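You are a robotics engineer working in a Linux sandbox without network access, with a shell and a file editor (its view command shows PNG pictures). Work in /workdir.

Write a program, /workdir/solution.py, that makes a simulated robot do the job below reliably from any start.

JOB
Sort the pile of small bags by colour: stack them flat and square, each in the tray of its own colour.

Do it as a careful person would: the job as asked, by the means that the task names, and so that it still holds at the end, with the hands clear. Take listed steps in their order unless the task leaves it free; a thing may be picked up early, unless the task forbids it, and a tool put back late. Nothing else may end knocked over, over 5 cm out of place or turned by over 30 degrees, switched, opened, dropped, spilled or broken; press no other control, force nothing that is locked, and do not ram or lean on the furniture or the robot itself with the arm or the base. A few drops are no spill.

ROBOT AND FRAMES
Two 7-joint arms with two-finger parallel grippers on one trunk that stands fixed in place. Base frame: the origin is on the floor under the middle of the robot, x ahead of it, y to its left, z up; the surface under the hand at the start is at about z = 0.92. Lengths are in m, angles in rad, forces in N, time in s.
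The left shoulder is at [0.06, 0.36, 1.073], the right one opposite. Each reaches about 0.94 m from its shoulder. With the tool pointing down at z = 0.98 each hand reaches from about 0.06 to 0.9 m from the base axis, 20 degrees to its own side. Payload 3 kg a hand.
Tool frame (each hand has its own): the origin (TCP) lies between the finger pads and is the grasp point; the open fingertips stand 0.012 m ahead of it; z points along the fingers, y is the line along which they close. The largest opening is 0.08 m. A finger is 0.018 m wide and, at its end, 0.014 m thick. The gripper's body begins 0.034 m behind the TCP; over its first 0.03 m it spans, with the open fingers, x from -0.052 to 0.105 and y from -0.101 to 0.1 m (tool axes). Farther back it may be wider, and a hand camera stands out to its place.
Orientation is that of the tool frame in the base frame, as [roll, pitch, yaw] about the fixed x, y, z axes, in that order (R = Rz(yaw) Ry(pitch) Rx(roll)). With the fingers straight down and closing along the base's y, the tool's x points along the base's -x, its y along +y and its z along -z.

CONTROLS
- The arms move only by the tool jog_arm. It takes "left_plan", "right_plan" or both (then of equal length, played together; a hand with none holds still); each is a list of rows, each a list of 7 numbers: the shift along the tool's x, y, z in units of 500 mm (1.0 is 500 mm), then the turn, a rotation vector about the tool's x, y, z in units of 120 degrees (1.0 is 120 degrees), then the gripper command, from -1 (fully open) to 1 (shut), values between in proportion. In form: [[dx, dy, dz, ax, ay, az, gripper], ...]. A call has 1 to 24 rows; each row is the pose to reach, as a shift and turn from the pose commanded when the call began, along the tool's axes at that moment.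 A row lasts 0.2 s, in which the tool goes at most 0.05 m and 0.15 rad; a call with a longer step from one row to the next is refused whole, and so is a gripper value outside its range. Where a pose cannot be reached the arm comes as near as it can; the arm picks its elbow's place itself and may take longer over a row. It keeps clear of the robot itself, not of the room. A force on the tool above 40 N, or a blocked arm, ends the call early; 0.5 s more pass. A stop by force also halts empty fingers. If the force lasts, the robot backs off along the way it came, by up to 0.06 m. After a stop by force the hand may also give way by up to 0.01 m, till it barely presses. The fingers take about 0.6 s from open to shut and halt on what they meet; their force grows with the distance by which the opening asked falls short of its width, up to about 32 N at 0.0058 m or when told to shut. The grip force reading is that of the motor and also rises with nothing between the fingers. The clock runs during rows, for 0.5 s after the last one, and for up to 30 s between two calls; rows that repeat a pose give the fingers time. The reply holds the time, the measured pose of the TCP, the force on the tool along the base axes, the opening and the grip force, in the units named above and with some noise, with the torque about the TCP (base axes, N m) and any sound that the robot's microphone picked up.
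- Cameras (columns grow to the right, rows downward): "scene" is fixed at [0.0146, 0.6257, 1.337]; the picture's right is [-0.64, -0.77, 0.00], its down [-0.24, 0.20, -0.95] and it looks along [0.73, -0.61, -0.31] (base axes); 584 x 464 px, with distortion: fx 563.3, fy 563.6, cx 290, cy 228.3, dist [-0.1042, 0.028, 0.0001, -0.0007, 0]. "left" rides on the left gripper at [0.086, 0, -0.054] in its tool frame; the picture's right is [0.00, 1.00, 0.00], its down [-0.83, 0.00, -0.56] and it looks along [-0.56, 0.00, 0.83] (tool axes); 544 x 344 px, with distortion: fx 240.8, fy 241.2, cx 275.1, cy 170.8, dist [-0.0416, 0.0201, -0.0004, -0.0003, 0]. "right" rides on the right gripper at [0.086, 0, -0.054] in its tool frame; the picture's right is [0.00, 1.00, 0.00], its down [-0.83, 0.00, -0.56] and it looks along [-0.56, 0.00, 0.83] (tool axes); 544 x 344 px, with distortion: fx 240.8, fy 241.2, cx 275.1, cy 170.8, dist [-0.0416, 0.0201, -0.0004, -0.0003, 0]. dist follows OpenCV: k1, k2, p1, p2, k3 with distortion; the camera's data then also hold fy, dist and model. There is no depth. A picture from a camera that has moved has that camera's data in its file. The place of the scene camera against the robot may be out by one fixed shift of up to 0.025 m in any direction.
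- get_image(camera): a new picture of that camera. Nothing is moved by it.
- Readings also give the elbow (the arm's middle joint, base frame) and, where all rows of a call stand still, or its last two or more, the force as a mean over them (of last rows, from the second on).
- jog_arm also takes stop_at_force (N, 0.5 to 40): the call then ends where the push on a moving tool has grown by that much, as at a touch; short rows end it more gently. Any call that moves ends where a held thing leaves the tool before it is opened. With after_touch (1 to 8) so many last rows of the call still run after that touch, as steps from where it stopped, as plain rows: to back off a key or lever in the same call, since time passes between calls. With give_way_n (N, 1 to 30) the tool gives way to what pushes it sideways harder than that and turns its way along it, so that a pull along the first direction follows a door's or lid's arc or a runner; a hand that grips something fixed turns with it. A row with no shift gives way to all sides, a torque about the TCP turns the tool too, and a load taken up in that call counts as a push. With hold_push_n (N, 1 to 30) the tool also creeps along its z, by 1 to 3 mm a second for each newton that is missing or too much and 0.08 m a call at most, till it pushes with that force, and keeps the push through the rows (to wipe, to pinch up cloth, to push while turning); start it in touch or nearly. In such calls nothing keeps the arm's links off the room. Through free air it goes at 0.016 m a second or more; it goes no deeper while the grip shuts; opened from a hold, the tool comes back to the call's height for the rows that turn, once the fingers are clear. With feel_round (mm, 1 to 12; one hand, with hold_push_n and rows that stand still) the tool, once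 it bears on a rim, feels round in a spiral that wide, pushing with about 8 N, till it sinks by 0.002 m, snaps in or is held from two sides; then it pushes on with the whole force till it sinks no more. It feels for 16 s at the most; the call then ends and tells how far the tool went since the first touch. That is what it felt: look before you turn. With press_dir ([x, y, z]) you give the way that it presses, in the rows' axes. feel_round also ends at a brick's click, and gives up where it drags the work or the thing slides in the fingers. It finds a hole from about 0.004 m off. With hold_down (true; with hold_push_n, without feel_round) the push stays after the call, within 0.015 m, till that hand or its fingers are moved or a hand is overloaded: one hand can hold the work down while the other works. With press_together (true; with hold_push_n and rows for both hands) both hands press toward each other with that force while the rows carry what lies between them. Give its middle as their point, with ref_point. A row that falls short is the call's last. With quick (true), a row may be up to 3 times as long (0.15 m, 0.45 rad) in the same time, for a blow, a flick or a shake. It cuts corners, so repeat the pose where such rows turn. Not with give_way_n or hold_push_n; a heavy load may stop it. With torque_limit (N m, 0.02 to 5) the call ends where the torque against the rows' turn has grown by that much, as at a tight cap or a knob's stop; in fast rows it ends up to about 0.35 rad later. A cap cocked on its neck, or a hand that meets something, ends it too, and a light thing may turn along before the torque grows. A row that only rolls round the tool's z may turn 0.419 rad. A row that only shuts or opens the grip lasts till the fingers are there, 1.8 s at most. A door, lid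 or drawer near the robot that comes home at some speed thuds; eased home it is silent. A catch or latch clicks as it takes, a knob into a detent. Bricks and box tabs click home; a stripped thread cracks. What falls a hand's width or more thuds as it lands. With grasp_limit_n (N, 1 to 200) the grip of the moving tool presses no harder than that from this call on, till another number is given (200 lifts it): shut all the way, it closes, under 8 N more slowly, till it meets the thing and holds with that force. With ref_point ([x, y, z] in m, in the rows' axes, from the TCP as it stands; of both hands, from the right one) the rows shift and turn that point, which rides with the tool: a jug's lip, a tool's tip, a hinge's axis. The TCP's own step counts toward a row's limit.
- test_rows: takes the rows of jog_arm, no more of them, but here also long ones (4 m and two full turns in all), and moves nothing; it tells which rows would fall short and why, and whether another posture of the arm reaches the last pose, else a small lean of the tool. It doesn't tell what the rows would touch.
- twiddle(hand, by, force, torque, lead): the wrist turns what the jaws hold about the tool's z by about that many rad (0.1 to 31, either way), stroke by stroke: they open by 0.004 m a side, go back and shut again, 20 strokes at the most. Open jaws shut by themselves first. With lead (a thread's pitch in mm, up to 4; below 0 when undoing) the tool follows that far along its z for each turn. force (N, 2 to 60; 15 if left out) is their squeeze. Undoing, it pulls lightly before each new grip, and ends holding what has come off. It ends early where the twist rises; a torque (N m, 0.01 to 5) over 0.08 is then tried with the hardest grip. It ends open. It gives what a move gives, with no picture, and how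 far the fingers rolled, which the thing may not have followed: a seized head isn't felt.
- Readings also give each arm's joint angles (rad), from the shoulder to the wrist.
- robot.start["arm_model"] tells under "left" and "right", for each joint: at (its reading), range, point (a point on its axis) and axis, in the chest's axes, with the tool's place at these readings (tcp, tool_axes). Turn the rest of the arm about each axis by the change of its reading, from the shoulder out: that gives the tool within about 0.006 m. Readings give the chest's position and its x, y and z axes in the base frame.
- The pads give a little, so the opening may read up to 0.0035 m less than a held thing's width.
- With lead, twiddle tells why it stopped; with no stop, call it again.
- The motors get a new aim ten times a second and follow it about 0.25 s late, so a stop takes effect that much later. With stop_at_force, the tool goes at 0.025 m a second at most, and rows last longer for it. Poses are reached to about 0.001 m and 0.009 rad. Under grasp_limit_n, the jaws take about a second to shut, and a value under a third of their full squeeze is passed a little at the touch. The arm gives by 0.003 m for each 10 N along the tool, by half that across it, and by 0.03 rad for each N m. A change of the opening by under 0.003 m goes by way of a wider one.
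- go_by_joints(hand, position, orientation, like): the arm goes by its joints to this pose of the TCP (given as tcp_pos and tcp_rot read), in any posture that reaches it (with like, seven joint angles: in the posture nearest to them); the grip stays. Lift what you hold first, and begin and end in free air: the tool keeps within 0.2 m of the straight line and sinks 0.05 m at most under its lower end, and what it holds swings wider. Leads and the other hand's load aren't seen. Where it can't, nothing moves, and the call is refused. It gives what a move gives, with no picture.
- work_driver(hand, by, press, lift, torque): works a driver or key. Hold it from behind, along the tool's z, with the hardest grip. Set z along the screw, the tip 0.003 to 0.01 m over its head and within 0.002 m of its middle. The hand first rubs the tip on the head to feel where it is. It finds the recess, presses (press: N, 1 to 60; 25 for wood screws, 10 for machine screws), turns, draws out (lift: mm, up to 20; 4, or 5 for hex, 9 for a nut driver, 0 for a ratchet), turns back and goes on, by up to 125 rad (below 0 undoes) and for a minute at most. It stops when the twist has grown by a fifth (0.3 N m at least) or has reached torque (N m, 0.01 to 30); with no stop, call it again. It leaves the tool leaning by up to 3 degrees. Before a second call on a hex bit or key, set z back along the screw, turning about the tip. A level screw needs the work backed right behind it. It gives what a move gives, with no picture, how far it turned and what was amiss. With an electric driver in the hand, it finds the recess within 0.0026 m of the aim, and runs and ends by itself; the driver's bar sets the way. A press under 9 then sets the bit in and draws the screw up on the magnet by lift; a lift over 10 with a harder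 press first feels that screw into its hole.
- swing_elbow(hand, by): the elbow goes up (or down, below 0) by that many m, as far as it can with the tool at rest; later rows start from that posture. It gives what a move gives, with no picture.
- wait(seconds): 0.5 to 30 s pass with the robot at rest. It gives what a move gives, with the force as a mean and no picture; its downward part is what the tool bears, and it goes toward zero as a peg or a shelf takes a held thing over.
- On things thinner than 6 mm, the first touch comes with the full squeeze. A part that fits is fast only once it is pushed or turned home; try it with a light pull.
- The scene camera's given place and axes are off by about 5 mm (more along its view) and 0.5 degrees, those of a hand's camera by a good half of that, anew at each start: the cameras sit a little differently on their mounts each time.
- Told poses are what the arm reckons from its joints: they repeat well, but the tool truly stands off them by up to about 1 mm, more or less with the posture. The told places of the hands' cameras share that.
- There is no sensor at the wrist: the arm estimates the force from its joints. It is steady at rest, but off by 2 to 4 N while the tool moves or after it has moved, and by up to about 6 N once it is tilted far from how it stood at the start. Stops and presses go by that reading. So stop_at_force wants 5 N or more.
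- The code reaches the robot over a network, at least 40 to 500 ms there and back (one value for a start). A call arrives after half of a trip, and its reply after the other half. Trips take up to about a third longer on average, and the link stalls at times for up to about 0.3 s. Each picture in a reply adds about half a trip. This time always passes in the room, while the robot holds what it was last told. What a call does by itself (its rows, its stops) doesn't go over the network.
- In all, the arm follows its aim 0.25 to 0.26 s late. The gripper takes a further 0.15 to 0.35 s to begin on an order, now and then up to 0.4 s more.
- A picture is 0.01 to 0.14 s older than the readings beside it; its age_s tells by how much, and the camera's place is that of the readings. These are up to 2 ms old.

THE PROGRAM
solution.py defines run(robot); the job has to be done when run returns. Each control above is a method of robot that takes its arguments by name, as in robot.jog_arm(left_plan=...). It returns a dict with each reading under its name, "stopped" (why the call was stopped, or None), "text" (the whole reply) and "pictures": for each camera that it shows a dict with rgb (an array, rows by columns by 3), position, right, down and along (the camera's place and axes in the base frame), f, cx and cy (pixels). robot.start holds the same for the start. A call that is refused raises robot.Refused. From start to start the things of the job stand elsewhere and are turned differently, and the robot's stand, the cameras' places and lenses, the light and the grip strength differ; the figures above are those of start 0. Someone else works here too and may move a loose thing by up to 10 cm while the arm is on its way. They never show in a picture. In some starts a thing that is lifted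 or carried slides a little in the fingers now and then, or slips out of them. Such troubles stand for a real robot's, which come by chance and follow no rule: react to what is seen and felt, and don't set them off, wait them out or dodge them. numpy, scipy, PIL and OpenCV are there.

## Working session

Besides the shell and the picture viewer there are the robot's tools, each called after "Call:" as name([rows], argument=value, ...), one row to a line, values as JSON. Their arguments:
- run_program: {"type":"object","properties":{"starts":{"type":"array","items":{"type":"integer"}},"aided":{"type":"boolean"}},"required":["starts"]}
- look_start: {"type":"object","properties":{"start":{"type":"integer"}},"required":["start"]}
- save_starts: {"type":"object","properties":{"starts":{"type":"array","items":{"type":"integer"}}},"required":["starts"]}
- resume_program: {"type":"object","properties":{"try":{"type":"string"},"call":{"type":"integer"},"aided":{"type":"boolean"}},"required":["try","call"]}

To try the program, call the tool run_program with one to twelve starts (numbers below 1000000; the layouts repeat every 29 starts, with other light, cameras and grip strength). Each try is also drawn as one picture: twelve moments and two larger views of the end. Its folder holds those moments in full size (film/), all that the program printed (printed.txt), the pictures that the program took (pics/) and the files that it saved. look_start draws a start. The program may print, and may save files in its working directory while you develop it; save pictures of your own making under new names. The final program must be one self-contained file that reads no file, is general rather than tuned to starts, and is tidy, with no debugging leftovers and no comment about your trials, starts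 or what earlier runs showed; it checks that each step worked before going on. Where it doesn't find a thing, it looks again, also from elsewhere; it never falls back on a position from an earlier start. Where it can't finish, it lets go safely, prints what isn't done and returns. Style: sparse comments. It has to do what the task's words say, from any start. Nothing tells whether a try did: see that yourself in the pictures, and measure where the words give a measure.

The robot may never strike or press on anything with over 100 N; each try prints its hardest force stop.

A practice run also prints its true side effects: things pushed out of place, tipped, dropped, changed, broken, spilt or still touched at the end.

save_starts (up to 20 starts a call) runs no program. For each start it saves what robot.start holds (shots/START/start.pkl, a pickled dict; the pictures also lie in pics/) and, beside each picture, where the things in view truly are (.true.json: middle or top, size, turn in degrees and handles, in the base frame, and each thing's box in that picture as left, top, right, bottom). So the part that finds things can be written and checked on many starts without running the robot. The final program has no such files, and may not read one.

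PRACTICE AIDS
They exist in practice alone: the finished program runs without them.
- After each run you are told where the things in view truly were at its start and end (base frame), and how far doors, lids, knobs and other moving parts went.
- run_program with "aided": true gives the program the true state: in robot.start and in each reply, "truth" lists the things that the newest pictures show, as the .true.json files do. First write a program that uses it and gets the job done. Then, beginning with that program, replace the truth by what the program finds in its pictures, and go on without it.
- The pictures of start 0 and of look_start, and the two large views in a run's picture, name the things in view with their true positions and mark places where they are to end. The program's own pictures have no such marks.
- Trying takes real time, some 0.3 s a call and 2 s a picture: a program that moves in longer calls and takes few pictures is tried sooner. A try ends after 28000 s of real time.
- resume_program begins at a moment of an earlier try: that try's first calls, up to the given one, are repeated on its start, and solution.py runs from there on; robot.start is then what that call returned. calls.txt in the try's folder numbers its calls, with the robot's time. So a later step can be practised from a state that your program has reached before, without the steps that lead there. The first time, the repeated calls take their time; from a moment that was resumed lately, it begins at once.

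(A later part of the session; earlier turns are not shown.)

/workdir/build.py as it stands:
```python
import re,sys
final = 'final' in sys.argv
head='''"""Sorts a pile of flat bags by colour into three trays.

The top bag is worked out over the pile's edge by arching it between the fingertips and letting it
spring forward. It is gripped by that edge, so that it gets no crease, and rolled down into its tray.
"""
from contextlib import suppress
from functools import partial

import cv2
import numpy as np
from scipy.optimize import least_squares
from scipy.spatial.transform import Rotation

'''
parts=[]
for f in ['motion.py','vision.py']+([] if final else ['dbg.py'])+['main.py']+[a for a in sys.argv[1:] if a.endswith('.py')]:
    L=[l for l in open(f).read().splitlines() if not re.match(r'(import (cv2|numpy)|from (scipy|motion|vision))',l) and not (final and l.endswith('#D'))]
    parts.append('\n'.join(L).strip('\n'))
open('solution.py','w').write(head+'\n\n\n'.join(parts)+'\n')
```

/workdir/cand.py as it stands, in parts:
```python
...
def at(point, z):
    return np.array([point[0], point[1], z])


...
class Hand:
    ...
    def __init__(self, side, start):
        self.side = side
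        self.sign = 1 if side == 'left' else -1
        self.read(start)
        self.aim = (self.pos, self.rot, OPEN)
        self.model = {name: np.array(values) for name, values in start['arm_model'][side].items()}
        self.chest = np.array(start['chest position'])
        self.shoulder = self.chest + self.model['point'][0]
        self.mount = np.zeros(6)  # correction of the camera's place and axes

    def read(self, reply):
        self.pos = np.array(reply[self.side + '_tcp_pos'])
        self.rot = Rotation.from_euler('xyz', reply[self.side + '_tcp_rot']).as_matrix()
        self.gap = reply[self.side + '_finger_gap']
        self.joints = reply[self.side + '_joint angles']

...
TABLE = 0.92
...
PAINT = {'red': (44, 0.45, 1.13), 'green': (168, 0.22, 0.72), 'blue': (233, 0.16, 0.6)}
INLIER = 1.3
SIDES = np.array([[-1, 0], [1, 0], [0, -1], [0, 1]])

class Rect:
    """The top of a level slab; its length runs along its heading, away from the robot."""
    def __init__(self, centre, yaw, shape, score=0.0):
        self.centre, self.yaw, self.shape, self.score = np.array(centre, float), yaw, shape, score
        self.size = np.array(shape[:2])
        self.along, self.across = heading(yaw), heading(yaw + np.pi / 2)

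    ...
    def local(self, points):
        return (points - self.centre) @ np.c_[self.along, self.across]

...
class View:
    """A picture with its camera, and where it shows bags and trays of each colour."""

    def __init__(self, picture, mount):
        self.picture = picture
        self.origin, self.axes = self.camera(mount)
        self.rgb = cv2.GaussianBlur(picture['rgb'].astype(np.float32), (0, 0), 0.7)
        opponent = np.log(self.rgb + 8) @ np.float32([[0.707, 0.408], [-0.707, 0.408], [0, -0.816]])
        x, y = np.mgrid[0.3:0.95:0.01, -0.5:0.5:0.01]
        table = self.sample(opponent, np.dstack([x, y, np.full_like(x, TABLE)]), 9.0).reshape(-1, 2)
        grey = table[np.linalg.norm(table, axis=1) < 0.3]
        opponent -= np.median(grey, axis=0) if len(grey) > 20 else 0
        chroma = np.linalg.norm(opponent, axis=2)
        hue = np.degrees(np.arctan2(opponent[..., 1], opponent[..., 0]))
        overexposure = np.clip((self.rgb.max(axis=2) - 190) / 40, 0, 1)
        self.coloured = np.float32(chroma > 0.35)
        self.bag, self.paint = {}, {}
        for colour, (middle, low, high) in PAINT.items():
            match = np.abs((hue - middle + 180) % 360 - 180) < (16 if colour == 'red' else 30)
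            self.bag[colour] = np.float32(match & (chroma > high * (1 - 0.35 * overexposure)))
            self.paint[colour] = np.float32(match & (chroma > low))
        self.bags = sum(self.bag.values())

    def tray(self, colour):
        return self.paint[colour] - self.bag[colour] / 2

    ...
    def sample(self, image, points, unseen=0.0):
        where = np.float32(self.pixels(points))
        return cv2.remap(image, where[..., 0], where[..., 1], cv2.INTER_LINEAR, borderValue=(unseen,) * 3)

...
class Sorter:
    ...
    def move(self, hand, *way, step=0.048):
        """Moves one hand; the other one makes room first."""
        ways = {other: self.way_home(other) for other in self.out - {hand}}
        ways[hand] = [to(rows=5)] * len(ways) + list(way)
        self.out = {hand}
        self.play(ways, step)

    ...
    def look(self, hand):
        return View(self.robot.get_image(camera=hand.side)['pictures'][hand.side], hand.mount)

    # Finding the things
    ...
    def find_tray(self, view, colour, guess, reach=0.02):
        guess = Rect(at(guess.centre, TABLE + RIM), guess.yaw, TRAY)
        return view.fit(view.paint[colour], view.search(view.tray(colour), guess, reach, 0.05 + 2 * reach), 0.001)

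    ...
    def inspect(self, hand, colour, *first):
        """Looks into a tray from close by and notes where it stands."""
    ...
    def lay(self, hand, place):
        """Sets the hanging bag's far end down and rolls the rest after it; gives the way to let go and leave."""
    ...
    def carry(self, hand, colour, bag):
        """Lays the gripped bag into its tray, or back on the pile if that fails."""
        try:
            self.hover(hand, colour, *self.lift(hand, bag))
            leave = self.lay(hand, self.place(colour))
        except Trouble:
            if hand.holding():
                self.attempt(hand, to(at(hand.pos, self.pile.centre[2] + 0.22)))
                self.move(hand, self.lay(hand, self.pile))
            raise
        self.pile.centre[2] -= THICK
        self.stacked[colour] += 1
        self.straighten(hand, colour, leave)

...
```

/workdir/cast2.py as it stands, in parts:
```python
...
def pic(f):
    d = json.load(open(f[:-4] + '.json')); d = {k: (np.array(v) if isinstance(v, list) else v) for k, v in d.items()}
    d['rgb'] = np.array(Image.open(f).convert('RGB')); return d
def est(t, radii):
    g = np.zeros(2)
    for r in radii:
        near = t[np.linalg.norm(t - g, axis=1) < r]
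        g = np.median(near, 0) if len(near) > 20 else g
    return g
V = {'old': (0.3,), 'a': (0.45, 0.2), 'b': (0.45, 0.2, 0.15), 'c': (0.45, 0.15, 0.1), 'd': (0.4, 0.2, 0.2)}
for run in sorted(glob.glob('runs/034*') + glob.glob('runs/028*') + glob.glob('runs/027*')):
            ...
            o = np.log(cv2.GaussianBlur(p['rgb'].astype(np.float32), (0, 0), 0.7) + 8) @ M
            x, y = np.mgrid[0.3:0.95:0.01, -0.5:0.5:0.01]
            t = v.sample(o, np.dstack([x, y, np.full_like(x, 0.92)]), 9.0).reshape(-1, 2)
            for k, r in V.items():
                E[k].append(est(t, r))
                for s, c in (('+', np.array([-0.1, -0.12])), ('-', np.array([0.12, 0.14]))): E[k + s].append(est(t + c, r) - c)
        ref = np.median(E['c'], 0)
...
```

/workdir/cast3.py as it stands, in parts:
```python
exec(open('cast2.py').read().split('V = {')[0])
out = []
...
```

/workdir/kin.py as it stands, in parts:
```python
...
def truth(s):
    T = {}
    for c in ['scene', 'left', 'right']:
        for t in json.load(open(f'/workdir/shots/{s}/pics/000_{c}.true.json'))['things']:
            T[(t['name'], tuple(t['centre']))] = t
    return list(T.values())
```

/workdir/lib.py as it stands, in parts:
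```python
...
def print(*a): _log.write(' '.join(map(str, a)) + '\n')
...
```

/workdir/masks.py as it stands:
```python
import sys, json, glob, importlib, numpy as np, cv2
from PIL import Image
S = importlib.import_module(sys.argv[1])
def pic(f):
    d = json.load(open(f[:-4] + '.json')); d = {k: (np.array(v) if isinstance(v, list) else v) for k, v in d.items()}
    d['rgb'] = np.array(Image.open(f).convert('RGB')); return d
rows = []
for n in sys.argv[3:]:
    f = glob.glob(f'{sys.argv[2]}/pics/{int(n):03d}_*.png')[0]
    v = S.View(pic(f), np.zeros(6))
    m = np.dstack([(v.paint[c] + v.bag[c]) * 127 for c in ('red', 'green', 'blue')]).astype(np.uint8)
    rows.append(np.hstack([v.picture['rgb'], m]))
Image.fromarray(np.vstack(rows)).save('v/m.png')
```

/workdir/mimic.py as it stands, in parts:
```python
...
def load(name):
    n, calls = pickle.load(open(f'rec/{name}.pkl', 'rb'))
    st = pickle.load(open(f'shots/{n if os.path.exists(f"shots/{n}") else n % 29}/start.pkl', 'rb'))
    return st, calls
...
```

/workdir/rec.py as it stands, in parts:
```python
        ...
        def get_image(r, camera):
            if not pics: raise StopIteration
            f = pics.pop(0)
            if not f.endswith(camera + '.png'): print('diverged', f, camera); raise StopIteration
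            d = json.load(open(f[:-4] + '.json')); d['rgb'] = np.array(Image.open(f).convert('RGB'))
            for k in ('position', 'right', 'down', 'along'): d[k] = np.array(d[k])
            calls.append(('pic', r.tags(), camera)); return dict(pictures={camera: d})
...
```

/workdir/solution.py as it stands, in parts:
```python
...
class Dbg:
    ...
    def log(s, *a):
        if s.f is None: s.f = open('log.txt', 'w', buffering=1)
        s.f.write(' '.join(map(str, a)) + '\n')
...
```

View /workdir/v/m.png

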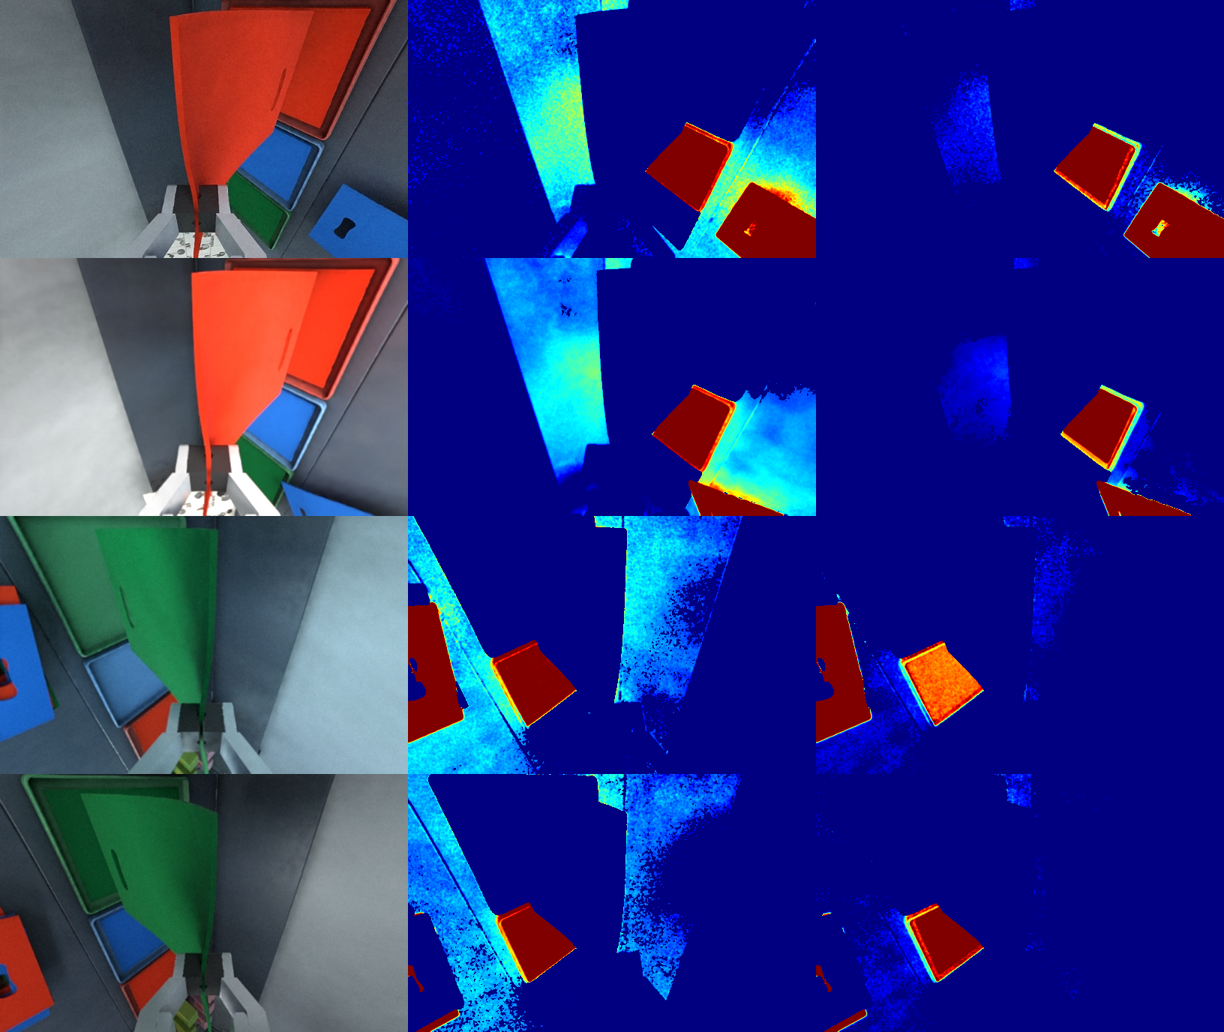

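```bash
cd /workdir && python3 - <<'EOF'
s = open('vision.py').read()
old = """        x, y = np.mgrid[0.3:0.95:0.01, -0.5:0.5:0.01]
        table = self.sample(opponent, np.dstack([x, y, np.full_like(x, TABLE)]), 9.0).reshape(-1, 2)
        grey = table[np.linalg.norm(table, axis=1) < 0.3]
        opponent -= np.median(grey, axis=0) if len(grey) > 20 else 0
"""
new = """        opponent -= self.table_tint(opponent)
"""
assert old in s; s = s.replace(old, new)
old = """    def tray(self, colour):
"""
new = '''    def table_tint(self, opponent):
        """The colour of the bare table, against which the camera's cast drops out."""
        x, y = np.mgrid[0.3:0.95:0.01, -0.5:0.5:0.01]
        table = self.sample(opponent, np.dstack([x, y, np.full_like(x, TABLE)]), 9.0).reshape(-1, 2)
        tint = np.zeros(2)
        for radius in (0.55, 0.2):
            alike = table[np.linalg.norm(table - tint, axis=1) < radius]
            tint = np.median(alike, axis=0) if len(alike) > 20 else tint
        return tint

    def tray(self, colour):
'''
assert old in s; s = s.replace(old, new)
open('vision.py', 'w').write(s)
s = open('main.py').read()
old = "                self.move(hand, self.lay(hand, self.pile))\n"
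assert old in s; s = s.replace(old, "                self.inspect(hand, colour, self.lay(hand, self.pile))\n")
s = s.replace('"""Lays the gripped bag into its tray, or back on the pile if that fails."""', '"""Lays the gripped bag into its tray; if that fails, puts it back and looks for the tray afresh."""')
open('main.py', 'w').write(s)
s = open('cast2.py').read()
s = s.replace("'b': (0.45, 0.2, 0.15), 'c': (0.45, 0.15, 0.1), 'd': (0.4, 0.2, 0.2)", "'c': (0.55, 0.2)")
open('cast2.py', 'w').write(s)
EOF
python3 build.py final && cp solution.py cand.py && python3 cast2.py | cut -c1-120 && python3 masks.py cand runs/034_start275 2 15 98 93
cat > extremes.py <<'EOF'
import glob, pickle, numpy as np, cv2, cand as S
M = np.float32([[0.707, 0.408], [-0.707, 0.408], [0, -0.816]])
rows = []
for n in sorted(int(d.split('/')[1]) for d in glob.glob('shots/*')):
    st = pickle.load(open(f'shots/{n}/start.pkl', 'rb'))
    for cam in ('left', 'right'):
        p = {k: np.array(v) if isinstance(v, list) else v for k, v in st['pictures'][cam].items()}
        v = S.View(p, np.zeros(6)); o = np.log(v.rgb + 8) @ M; t = v.table_tint(o)
        x, y = np.mgrid[0.3:0.95:0.01, -0.5:0.5:0.01]; P = np.dstack([x, y, np.full_like(x, 0.92)])
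        ok = np.linalg.norm(v.sample(o, P, 9.0) - t, axis=2) < 0.05
        g = p['rgb'].astype(np.float32); hp = np.abs(g - cv2.GaussianBlur(g, (0, 0), 1.5)).mean(2)
        chn = np.linalg.norm(o - cv2.GaussianBlur(o, (0, 0), 3), axis=2)
        grad = np.hypot(*np.gradient(v.rgb.mean(2)))
        rows.append(dict(n=n, cam=cam[0], lum=np.median(v.sample(v.rgb.mean(2), P)[ok]), warm=t @ [0.6, 0.8], side=t @ [0.8, -0.6], noise=np.median(chn), sharp=np.percentile(grad, 99.7) / v.rgb.std()))
for k in ('lum', 'warm', 'side', 'noise', 'sharp'):
    r = sorted(rows, key=lambda r: r[k]); f = lambda q: ' '.join('%d%s(%d):%.3g' % (a['n'], a['cam'], a['n'] % 29, a[k]) for a in q)
    print(k, 'med %.3g' % r[len(r) // 2][k], '\n  low', f(r[:7]), '\n  high', f(r[::-1][:7]))
EOF
python3 extremes.py
```

```text
027_start222 l [-0.035 -0.084] old 0.07/0.07/0.06 a 0.07/0.07/0.07 c 0.07/0.07/0.07
027_start222 r [-0.075 -0.124] old 0.09/0.17/0.08 a 0.08/0.08/0.08 c 0.08/0.08/0.08
027_start223 l [-0.055 -0.136] old 0.08/0.17/0.08 a 0.08/0.08/0.08 c 0.08/0.08/0.08
027_start223 r [-0.059 -0.125] old 0.10/0.17/0.04 a 0.06/0.06/0.05 c 0.06/0.06/0.05
027_start224 l [-0.08  -0.122] old 0.07/0.16/0.07 a 0.07/0.07/0.07 c 0.07/0.07/0.07
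027_start224 r [-0.037 -0.062] old 0.08/0.10/0.06 a 0.07/0.08/0.07 c 0.07/0.08/0.07
027_start227 l [-0.094 -0.174] old 0.10/0.22/0.10 a 0.09/0.09/0.09 c 0.09/0.09/0.09
027_start227 r [-0.071 -0.137] old 0.10/0.21/0.08 a 0.10/0.10/0.10 c 0.10/0.10/0.10
027_start229 l [-0.039 -0.095] old 0.09/0.09/0.09 a 0.09/0.09/0.09 c 0.09/0.09/0.09
027_start229 r [-0.088 -0.143] old 0.11/0.19/0.09 a 0.10/0.10/0.10 c 0.10/0.10/0.10
027_start231 l [-0.086 -0.146] old 0.08/0.22/0.08 a 0.08/0.08/0.08 c 0.08/0.08/0.08
027_start231 r [-0.102 -0.153] old 0.13/0.20/0.09 a 0.12/0.13/0.11 c 0.12/0.13/0.11
028_start237 l [-0.112 -0.171] old 0.08/0.22/0.07 a 0.07/0.07/0.07 c 0.07/0.07/0.07
028_start237 r [-0.079 -0.117] old 0.09/0.16/0.06 a 0.07/0.07/0.07 c 0.07/0.07/0.07
028_start239 l [-0.012 -0.028] old 0.06/0.06/0.11 a 0.07/0.07/0.07 c 0.07/0.07/0.07
028_start239 r [-0.026 -0.064] old 0.03/0.03/0.02 a 0.02/0.03/0.01 c 0.02/0.02/0.02
028_start242 l [-0.089 -0.156] old 0.03/0.16/0.03 a 0.03/0.03/0.03 c 0.03/0.03/0.03
028_start242 r [-0.096 -0.162] old 0.12/0.17/0.10 a 0.11/0.11/0.11 c 0.11/0.11/0.11
028_start246 l [-0.091 -0.131] old 0.06/0.21/0.06 a 0.06/0.06/0.06 c 0.06/0.06/0.06
028_start246 r [-0.083 -0.14 ] old 0.06/0.18/0.02 a 0.03/0.05/0.03 c 0.03/0.04/0.03
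028_start250 l [-0.057 -0.079] old 0.06/0.07/0.05 a 0.05/0.05/0.05 c 0.05/0.05/0.05
028_start250 r [-0.074 -0.107] old 0.05/0.14/0.03 a 0.04/0.04/0.04 c 0.04/0.04/0.04
028_start255 l [-0.014 -0.048] old 0.08/0.08/0.07 a 0.08/0.08/0.08 c 0.08/0.08/0.08
028_start255 r [-0.028 -0.074] old 0.05/0.10/0.02 a 0.04/0.05/0.04 c 0.04/0.05/0.04
034_start250 l [-0.057 -0.079] old 0.06/0.07/0.05 a 0.05/0.05/0.05 c 0.05/0.05/0.05
034_start250 r [-0.073 -0.104] old 0.05/0.13/0.04 a 0.04/0.04/0.04 c 0.04/0.04/0.04
034_start267 l [-0.065 -0.107] old 0.07/0.12/0.06 a 0.06/0.06/0.06 c 0.06/0.06/0.06
034_start267 r [-0.066 -0.123] old 0.12/0.14/0.11 a 0.12/0.12/0.12 c 0.12/0.12/0.12
034_start273 l [-0.06  -0.108] old 0.07/0.09/0.07 a 0.07/0.07/0.07 c 0.07/0.07/0.07
034_start273 r [-0.062 -0.126] old 0.10/0.17/0.09 a 0.10/0.10/0.09 c 0.10/0.10/0.10
034_start275 l [-0.185 -0.24 ] old 0.19/0.67/0.09 a 0.09/0.78/0.09 c 0.36/0.77/0.32
034_start275 r [-0.095 -0.126] old 0.07/0.17/0.02 a 0.05/0.06/0.05 c 0.05/0.07/0.05
lum med 74.9 
  low 1018l(3):50.5 22l(22):52.4 1001l(15):52.8 1056l(12):54.5 1049r(5):55 1056r(12):55.5 215r(12):55.7 
  high 275r(14):122 1035r(20):109 1049l(5):108 1046r(2):107 1026l(11):95.4 1021r(6):95.1 1073r(0):94.2
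warm med -0.152 
  low 275l(14):-0.328 1044l(0):-0.269 1024r(9):-0.268 1054r(10):-0.252 1002l(16):-0.246 1023r(8):-0.241 1009l(23):-0.239 
  high 1012l(26):0.0127 1063l(19):-0.0104 1015l(0):-0.0367 1001l(15):-0.0536 1050l(6):-0.055 1004l(18):-0.0581 1012r(26):-0.0593
side med 0.0129 
  low 1015l(0):-0.0112 1038l(23):-0.0112 1038r(23):-0.00778 23l(23):-0.00528 1053l(9):-0.00514 23r(23):-0.00418 28r(28):-0.00417 
  high 1054l(10):0.0473 1040l(25):0.0459 1054r(10):0.0443 1077l(4):0.0416 7r(7):0.038 26r(26):0.0362 26l(26):0.0362
noise med 0.00645 
  low 1076r(3):0.00378 1058r(14):0.00381 1033r(18):0.00391 1046r(2):0.004 216r(13):0.00402 1073l(0):0.00404 1022r(7):0.00407 
  high 1059l(15):0.0131 1075l(2):0.013 23r(23):0.0129 1044l(0):0.0129 1050r(6):0.0126 1068l(24):0.0125 1077l(4):0.0125
sharp med 1.1 
  low 16l(16):0.772 1061l(17):0.778 1039l(24):0.792 15l(15):0.796 24l(24):0.809 1017l(2):0.81 1026l(11):0.818 
  high 1038r(23):1.48 1045r(1):1.44 1044r(0):1.42 1004l(18):1.42 1029r(14):1.39 1005l(19):1.37 19r(19):1.36
```

View /workdir/v/m.png

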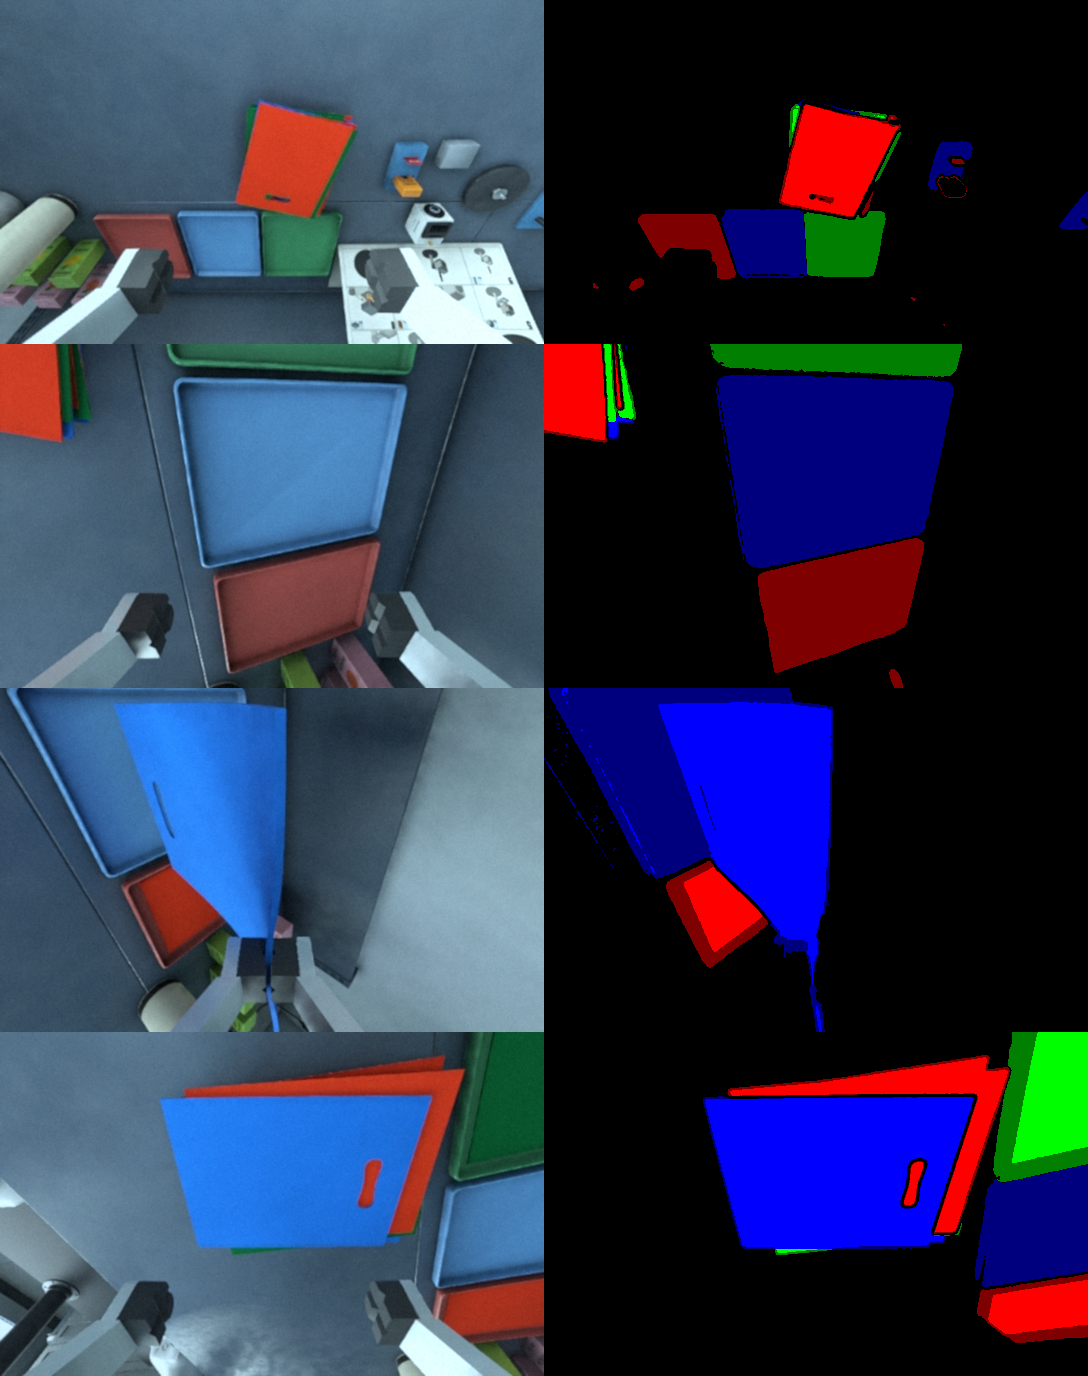

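```bash
cd /workdir && python3 - <<'EOF'
s = open('vision.py').read()
s = s.replace("""        tint = np.zeros(2)
        for radius in (0.55, 0.2):
""", """        tint = BLUE_GREY
        for radius in (0.35, 0.2):
""")
s = s.replace("INLIER = 1.3\n", "BLUE_GREY = np.array([-0.08, -0.13])\nINLIER = 1.3\n")
open('vision.py', 'w').write(s)
s = open('cast2.py').read()
s = s.replace("'a': (0.45, 0.2), 'c': (0.55, 0.2)", "'a': (0.3, 0.2), 'c': (0.35, 0.2)").replace("g = np.zeros(2)", "g = np.array([-0.08, -0.13]) * (len(radii) > 1)")
open('cast2.py', 'w').write(s)
EOF
python3 build.py final && cp solution.py cand.py && python3 cast2.py | cut -c1-120 | awk 'NR%1==0' | sed 's/start//'
```

```text
027_222 l [-0.035 -0.084] old 0.07/0.07/0.07 a 0.07/0.07/0.35 c 0.07/0.07/0.07
027_222 r [-0.075 -0.124] old 0.09/0.17/0.08 a 0.08/0.08/0.08 c 0.08/0.08/0.08
027_223 l [-0.055 -0.136] old 0.08/0.17/0.08 a 0.08/0.08/0.08 c 0.08/0.08/0.08
027_223 r [-0.059 -0.125] old 0.10/0.17/0.04 a 0.05/0.06/0.04 c 0.05/0.06/0.04
027_224 l [-0.08  -0.122] old 0.07/0.16/0.07 a 0.07/0.07/0.07 c 0.07/0.07/0.07
027_224 r [-0.037 -0.062] old 0.08/0.10/0.06 a 0.07/0.07/0.06 c 0.07/0.07/0.07
027_227 l [-0.094 -0.174] old 0.10/0.22/0.10 a 0.09/0.09/0.09 c 0.09/0.09/0.09
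027_227 r [-0.071 -0.138] old 0.10/0.21/0.08 a 0.10/0.10/0.02 c 0.10/0.10/0.03
027_229 l [-0.039 -0.095] old 0.09/0.09/0.09 a 0.09/0.09/0.09 c 0.09/0.09/0.09
027_229 r [-0.088 -0.143] old 0.11/0.19/0.09 a 0.10/0.10/0.08 c 0.10/0.10/0.09
027_231 l [-0.086 -0.146] old 0.08/0.22/0.08 a 0.08/0.08/0.08 c 0.08/0.08/0.08
027_231 r [-0.102 -0.153] old 0.13/0.20/0.09 a 0.11/0.13/0.07 c 0.11/0.13/0.08
028_237 l [-0.112 -0.171] old 0.08/0.22/0.07 a 0.07/0.07/0.07 c 0.07/0.07/0.07
028_237 r [-0.079 -0.117] old 0.09/0.16/0.06 a 0.07/0.07/0.06 c 0.07/0.07/0.06
028_239 l [-0.012 -0.029] old 0.06/0.06/0.11 a 0.07/0.07/0.38 c 0.07/0.07/0.37
028_239 r [-0.026 -0.064] old 0.03/0.03/0.02 a 0.01/0.02/0.31 c 0.01/0.02/0.02
028_242 l [-0.089 -0.156] old 0.03/0.16/0.03 a 0.03/0.03/0.03 c 0.03/0.03/0.03
028_242 r [-0.095 -0.161] old 0.12/0.16/0.10 a 0.11/0.11/0.10 c 0.11/0.11/0.11
028_246 l [-0.091 -0.132] old 0.06/0.21/0.06 a 0.06/0.06/0.37 c 0.06/0.06/0.36
028_246 r [-0.083 -0.14 ] old 0.06/0.18/0.02 a 0.03/0.04/0.03 c 0.03/0.03/0.03
028_250 l [-0.057 -0.079] old 0.06/0.07/0.05 a 0.05/0.05/0.33 c 0.05/0.05/0.05
028_250 r [-0.074 -0.107] old 0.05/0.14/0.03 a 0.04/0.04/0.04 c 0.04/0.04/0.04
028_255 l [-0.014 -0.048] old 0.08/0.08/0.07 a 0.08/0.08/0.34 c 0.08/0.08/0.33
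028_255 r [-0.028 -0.074] old 0.05/0.10/0.02 a 0.04/0.05/0.02 c 0.04/0.05/0.02
034_250 l [-0.057 -0.079] old 0.06/0.07/0.05 a 0.05/0.05/0.33 c 0.05/0.05/0.05
034_250 r [-0.073 -0.104] old 0.05/0.13/0.04 a 0.04/0.04/0.04 c 0.04/0.04/0.04
034_267 l [-0.065 -0.107] old 0.07/0.12/0.06 a 0.06/0.06/0.35 c 0.06/0.06/0.33
034_267 r [-0.066 -0.123] old 0.12/0.14/0.11 a 0.12/0.12/0.11 c 0.12/0.12/0.12
034_273 l [-0.06  -0.108] old 0.07/0.09/0.07 a 0.07/0.07/0.07 c 0.07/0.07/0.07
034_273 r [-0.062 -0.126] old 0.10/0.17/0.09 a 0.09/0.10/0.08 c 0.09/0.10/0.09
034_275 l [-0.185 -0.24 ] old 0.19/0.67/0.09 a 0.09/0.16/0.09 c 0.09/0.09/0.32
034_275 r [-0.095 -0.126] old 0.07/0.17/0.02 a 0.05/0.06/0.02 c 0.05/0.06/0.04
```

```bash
cd /workdir && cat > cast4.py <<'EOF'
exec(open('cast2.py').read().split('V = {')[0])
from kin import truth
import collections
orig = S.View.table_tint
res = collections.defaultdict(list)
for run in ['runs/034_start275', 'runs/034_start267', 'runs/027_start231', 'runs/027_start227', 'runs/028_start239', 'runs/028_start242']:
    T = truth(int(run.split('start')[1]) % 29)
    trays = {t['name'].split()[0]: S.Rect(S.at(t['centre'], 0.936), np.radians((t['yaw'] + 180) % 180 - 90), S.TRAY, 1) for t in T if t['name'].endswith(' tray')}
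    for cam in ('left', 'right'):
        fs = sorted(glob.glob(f'{run}/pics/*_{cam}.png')); S.View.table_tint = orig
        v = S.View(pic(fs[1]), np.zeros(6)); ref = v.table_tint(np.log(v.rgb + 8) @ M)
        for f in fs[2:]:
            p = pic(f)
            if p['position'][0] < 0.62: continue
            kind = 'hover' if p['position'][2] > 1.18 else 'inspect'
            sg = 1 if cam == 'left' else -1
            c = min(trays, key=lambda c: abs(trays[c].centre[1] - (p['position'][1] - sg * 0.085)))
            out = []
            for fn in (orig, lambda s, o: ref):
                S.View.table_tint = fn; v = S.View(p, np.zeros(6))
                r = max((S.Sorter.find_tray(None, v, c, trays[c], reach) for reach in (0.006, 0.12)), key=lambda r: r.score)
                out += [r.score, np.abs(trays[c].local(r.centre)).max() * 1e3]
            res[kind, c].append(out)
for k, a in sorted(res.items()):
    a = np.array(a); print(k, len(a), 'med', np.median(a, 0), 'min', a.min(0), 'max', a.max(0), 'worst drop', (a[:, 2] - a[:, 0]).min().round(2))
EOF
time python3 cast4.py
```

```text
('hover', 'blue') 17 med [0.337 4.218 0.337 4.123] min [0.315 1.352 0.315 1.411] max [0.37  7.288 0.37  7.128] worst drop -0.02
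('hover', 'green') 10 med [0.348 4.676 0.348 4.697] min [0.326 3.976 0.304 3.979] max [0.543 6.786 0.576 6.78 ] worst drop -0.04
('hover', 'red') 13 med [0.337 2.89  0.337 2.703] min [0.315 0.268 0.326 0.269] max [0.348 4.248 0.359 4.32 ] worst drop 0.0
('inspect', 'blue') 29 med [1.    2.903 0.989 2.815] min [0.935 0.648 0.913 0.603] max [1.    5.687 1.    5.653] worst drop -0.03
('inspect', 'green') 23 med [0.967 3.061 0.967 2.994] min [0.913 1.443 0.87  1.43 ] max [1.    6.146 1.    6.168] worst drop -0.04
('inspect', 'red') 27 med [0.967 3.194 0.978 3.196] min [0.924 0.362 0.946 0.397] max [0.989 6.196 1.    6.152] worst drop -0.01
real	0m45.715s
user	0m45.177s
sys	0m0.576s
```

```bash
cd /workdir && python3 - <<'EOF'
s = open('vision.py').read()
s = s.replace("BLUE_GREY = np.array([-0.08, -0.13])\n", "")
a = s.index("    def table_tint"); b = s.index("    def tray(self")
s = s[:a] + '''    def table_tint(self, opponent):
        """The colour of the table in a view that shows mostly table; against it the camera's cast drops out."""
        x, y = np.mgrid[0.3:0.95:0.01, -0.5:0.5:0.01]
        table = self.sample(opponent, np.dstack([x, y, np.full_like(x, TABLE)]), 9.0)
        tint = np.zeros(2)
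        for radius in (0.6, 0.2):
            tint = np.median(table[np.linalg.norm(table - tint, axis=2) < radius], axis=0)
        return tint

''' + s[b:]
s = s.replace("def __init__(self, picture, mount):", "def __init__(self, picture, mount, tint):")
s = s.replace("        opponent -= self.table_tint(opponent)\n", "        self.tint = self.table_tint(opponent) if tint is None else tint\n        opponent -= self.tint\n")
open('vision.py', 'w').write(s)
s = open('motion.py').read()
s = s.replace("        self.mount = np.zeros(6)  # correction of the camera's place and axes\n", "        self.mount = np.zeros(6)  # correction of the camera's place and axes\n        self.tint = None  # the table's colour to that camera, from its first view\n")
open('motion.py', 'w').write(s)
s = open('main.py').read()
old = "        return View(self.robot.get_image(camera=hand.side)['pictures'][hand.side], hand.mount)\n"
assert old in s
s = s.replace(old, "        view = View(self.robot.get_image(camera=hand.side)['pictures'][hand.side], hand.mount, hand.tint)\n        hand.tint = view.tint\n        return view\n")
open('main.py', 'w').write(s)
EOF
python3 build.py final && cp solution.py cand.py && cat > cast5.py <<'EOF'
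exec(open('cast2.py').read().split('V = {')[0])
worst = []
for run in sorted(glob.glob('runs/02[1-8]*') + glob.glob('runs/034*')):
    for cam in ('left', 'right'):
        fs = sorted(glob.glob(f'{run}/pics/*_{cam}.png'))
        if len(fs) < 4: continue
        p = pic(fs[1]); v = S.View(p, np.zeros(6), None); o = np.log(v.rgb + 8) @ M
        x, y = np.mgrid[0.3:0.95:0.01, -0.5:0.5:0.01]
        t = v.sample(o, np.dstack([x, y, np.full_like(x, 0.92)]), 9.0).reshape(-1, 2); t = t[t[:, 0] < 5]
        share = (np.linalg.norm(t - v.tint, axis=1) < 0.07).mean()
        d = [np.linalg.norm(v.table_tint(o + np.float32(c)) - c - est(t, (0.45, 0.2))) for c in ([0, 0], [-0.1, -0.12], [0.15, 0.2])]
        worst.append([p['position'][2], share, *d])
w = np.array(worst); print(len(w), w.min(0), w.max(0))
EOF
python3 cast5.py; python3 kinsim.py cand 14; awk 'length > 125' solution.py; python3 -m pyflakes solution.py 2>&1 | head; grep -n "dbg" solution.py
```

```text
82 [1.323 0.396 0.    0.    0.   ] [1.325 0.507 0.    0.003 0.   ]
 14 left 0 go 11 sink  0 dev 59 l m0.04(j4) q5 2.08 q6  0.05 dq 0.79 e 0.3 el 1.27 | r m0.55(j4) q5 0.92 q6  0.36 dq 0.39 e 0.3 el 1.21 [] 
python3.13: No module named pyflakes
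```

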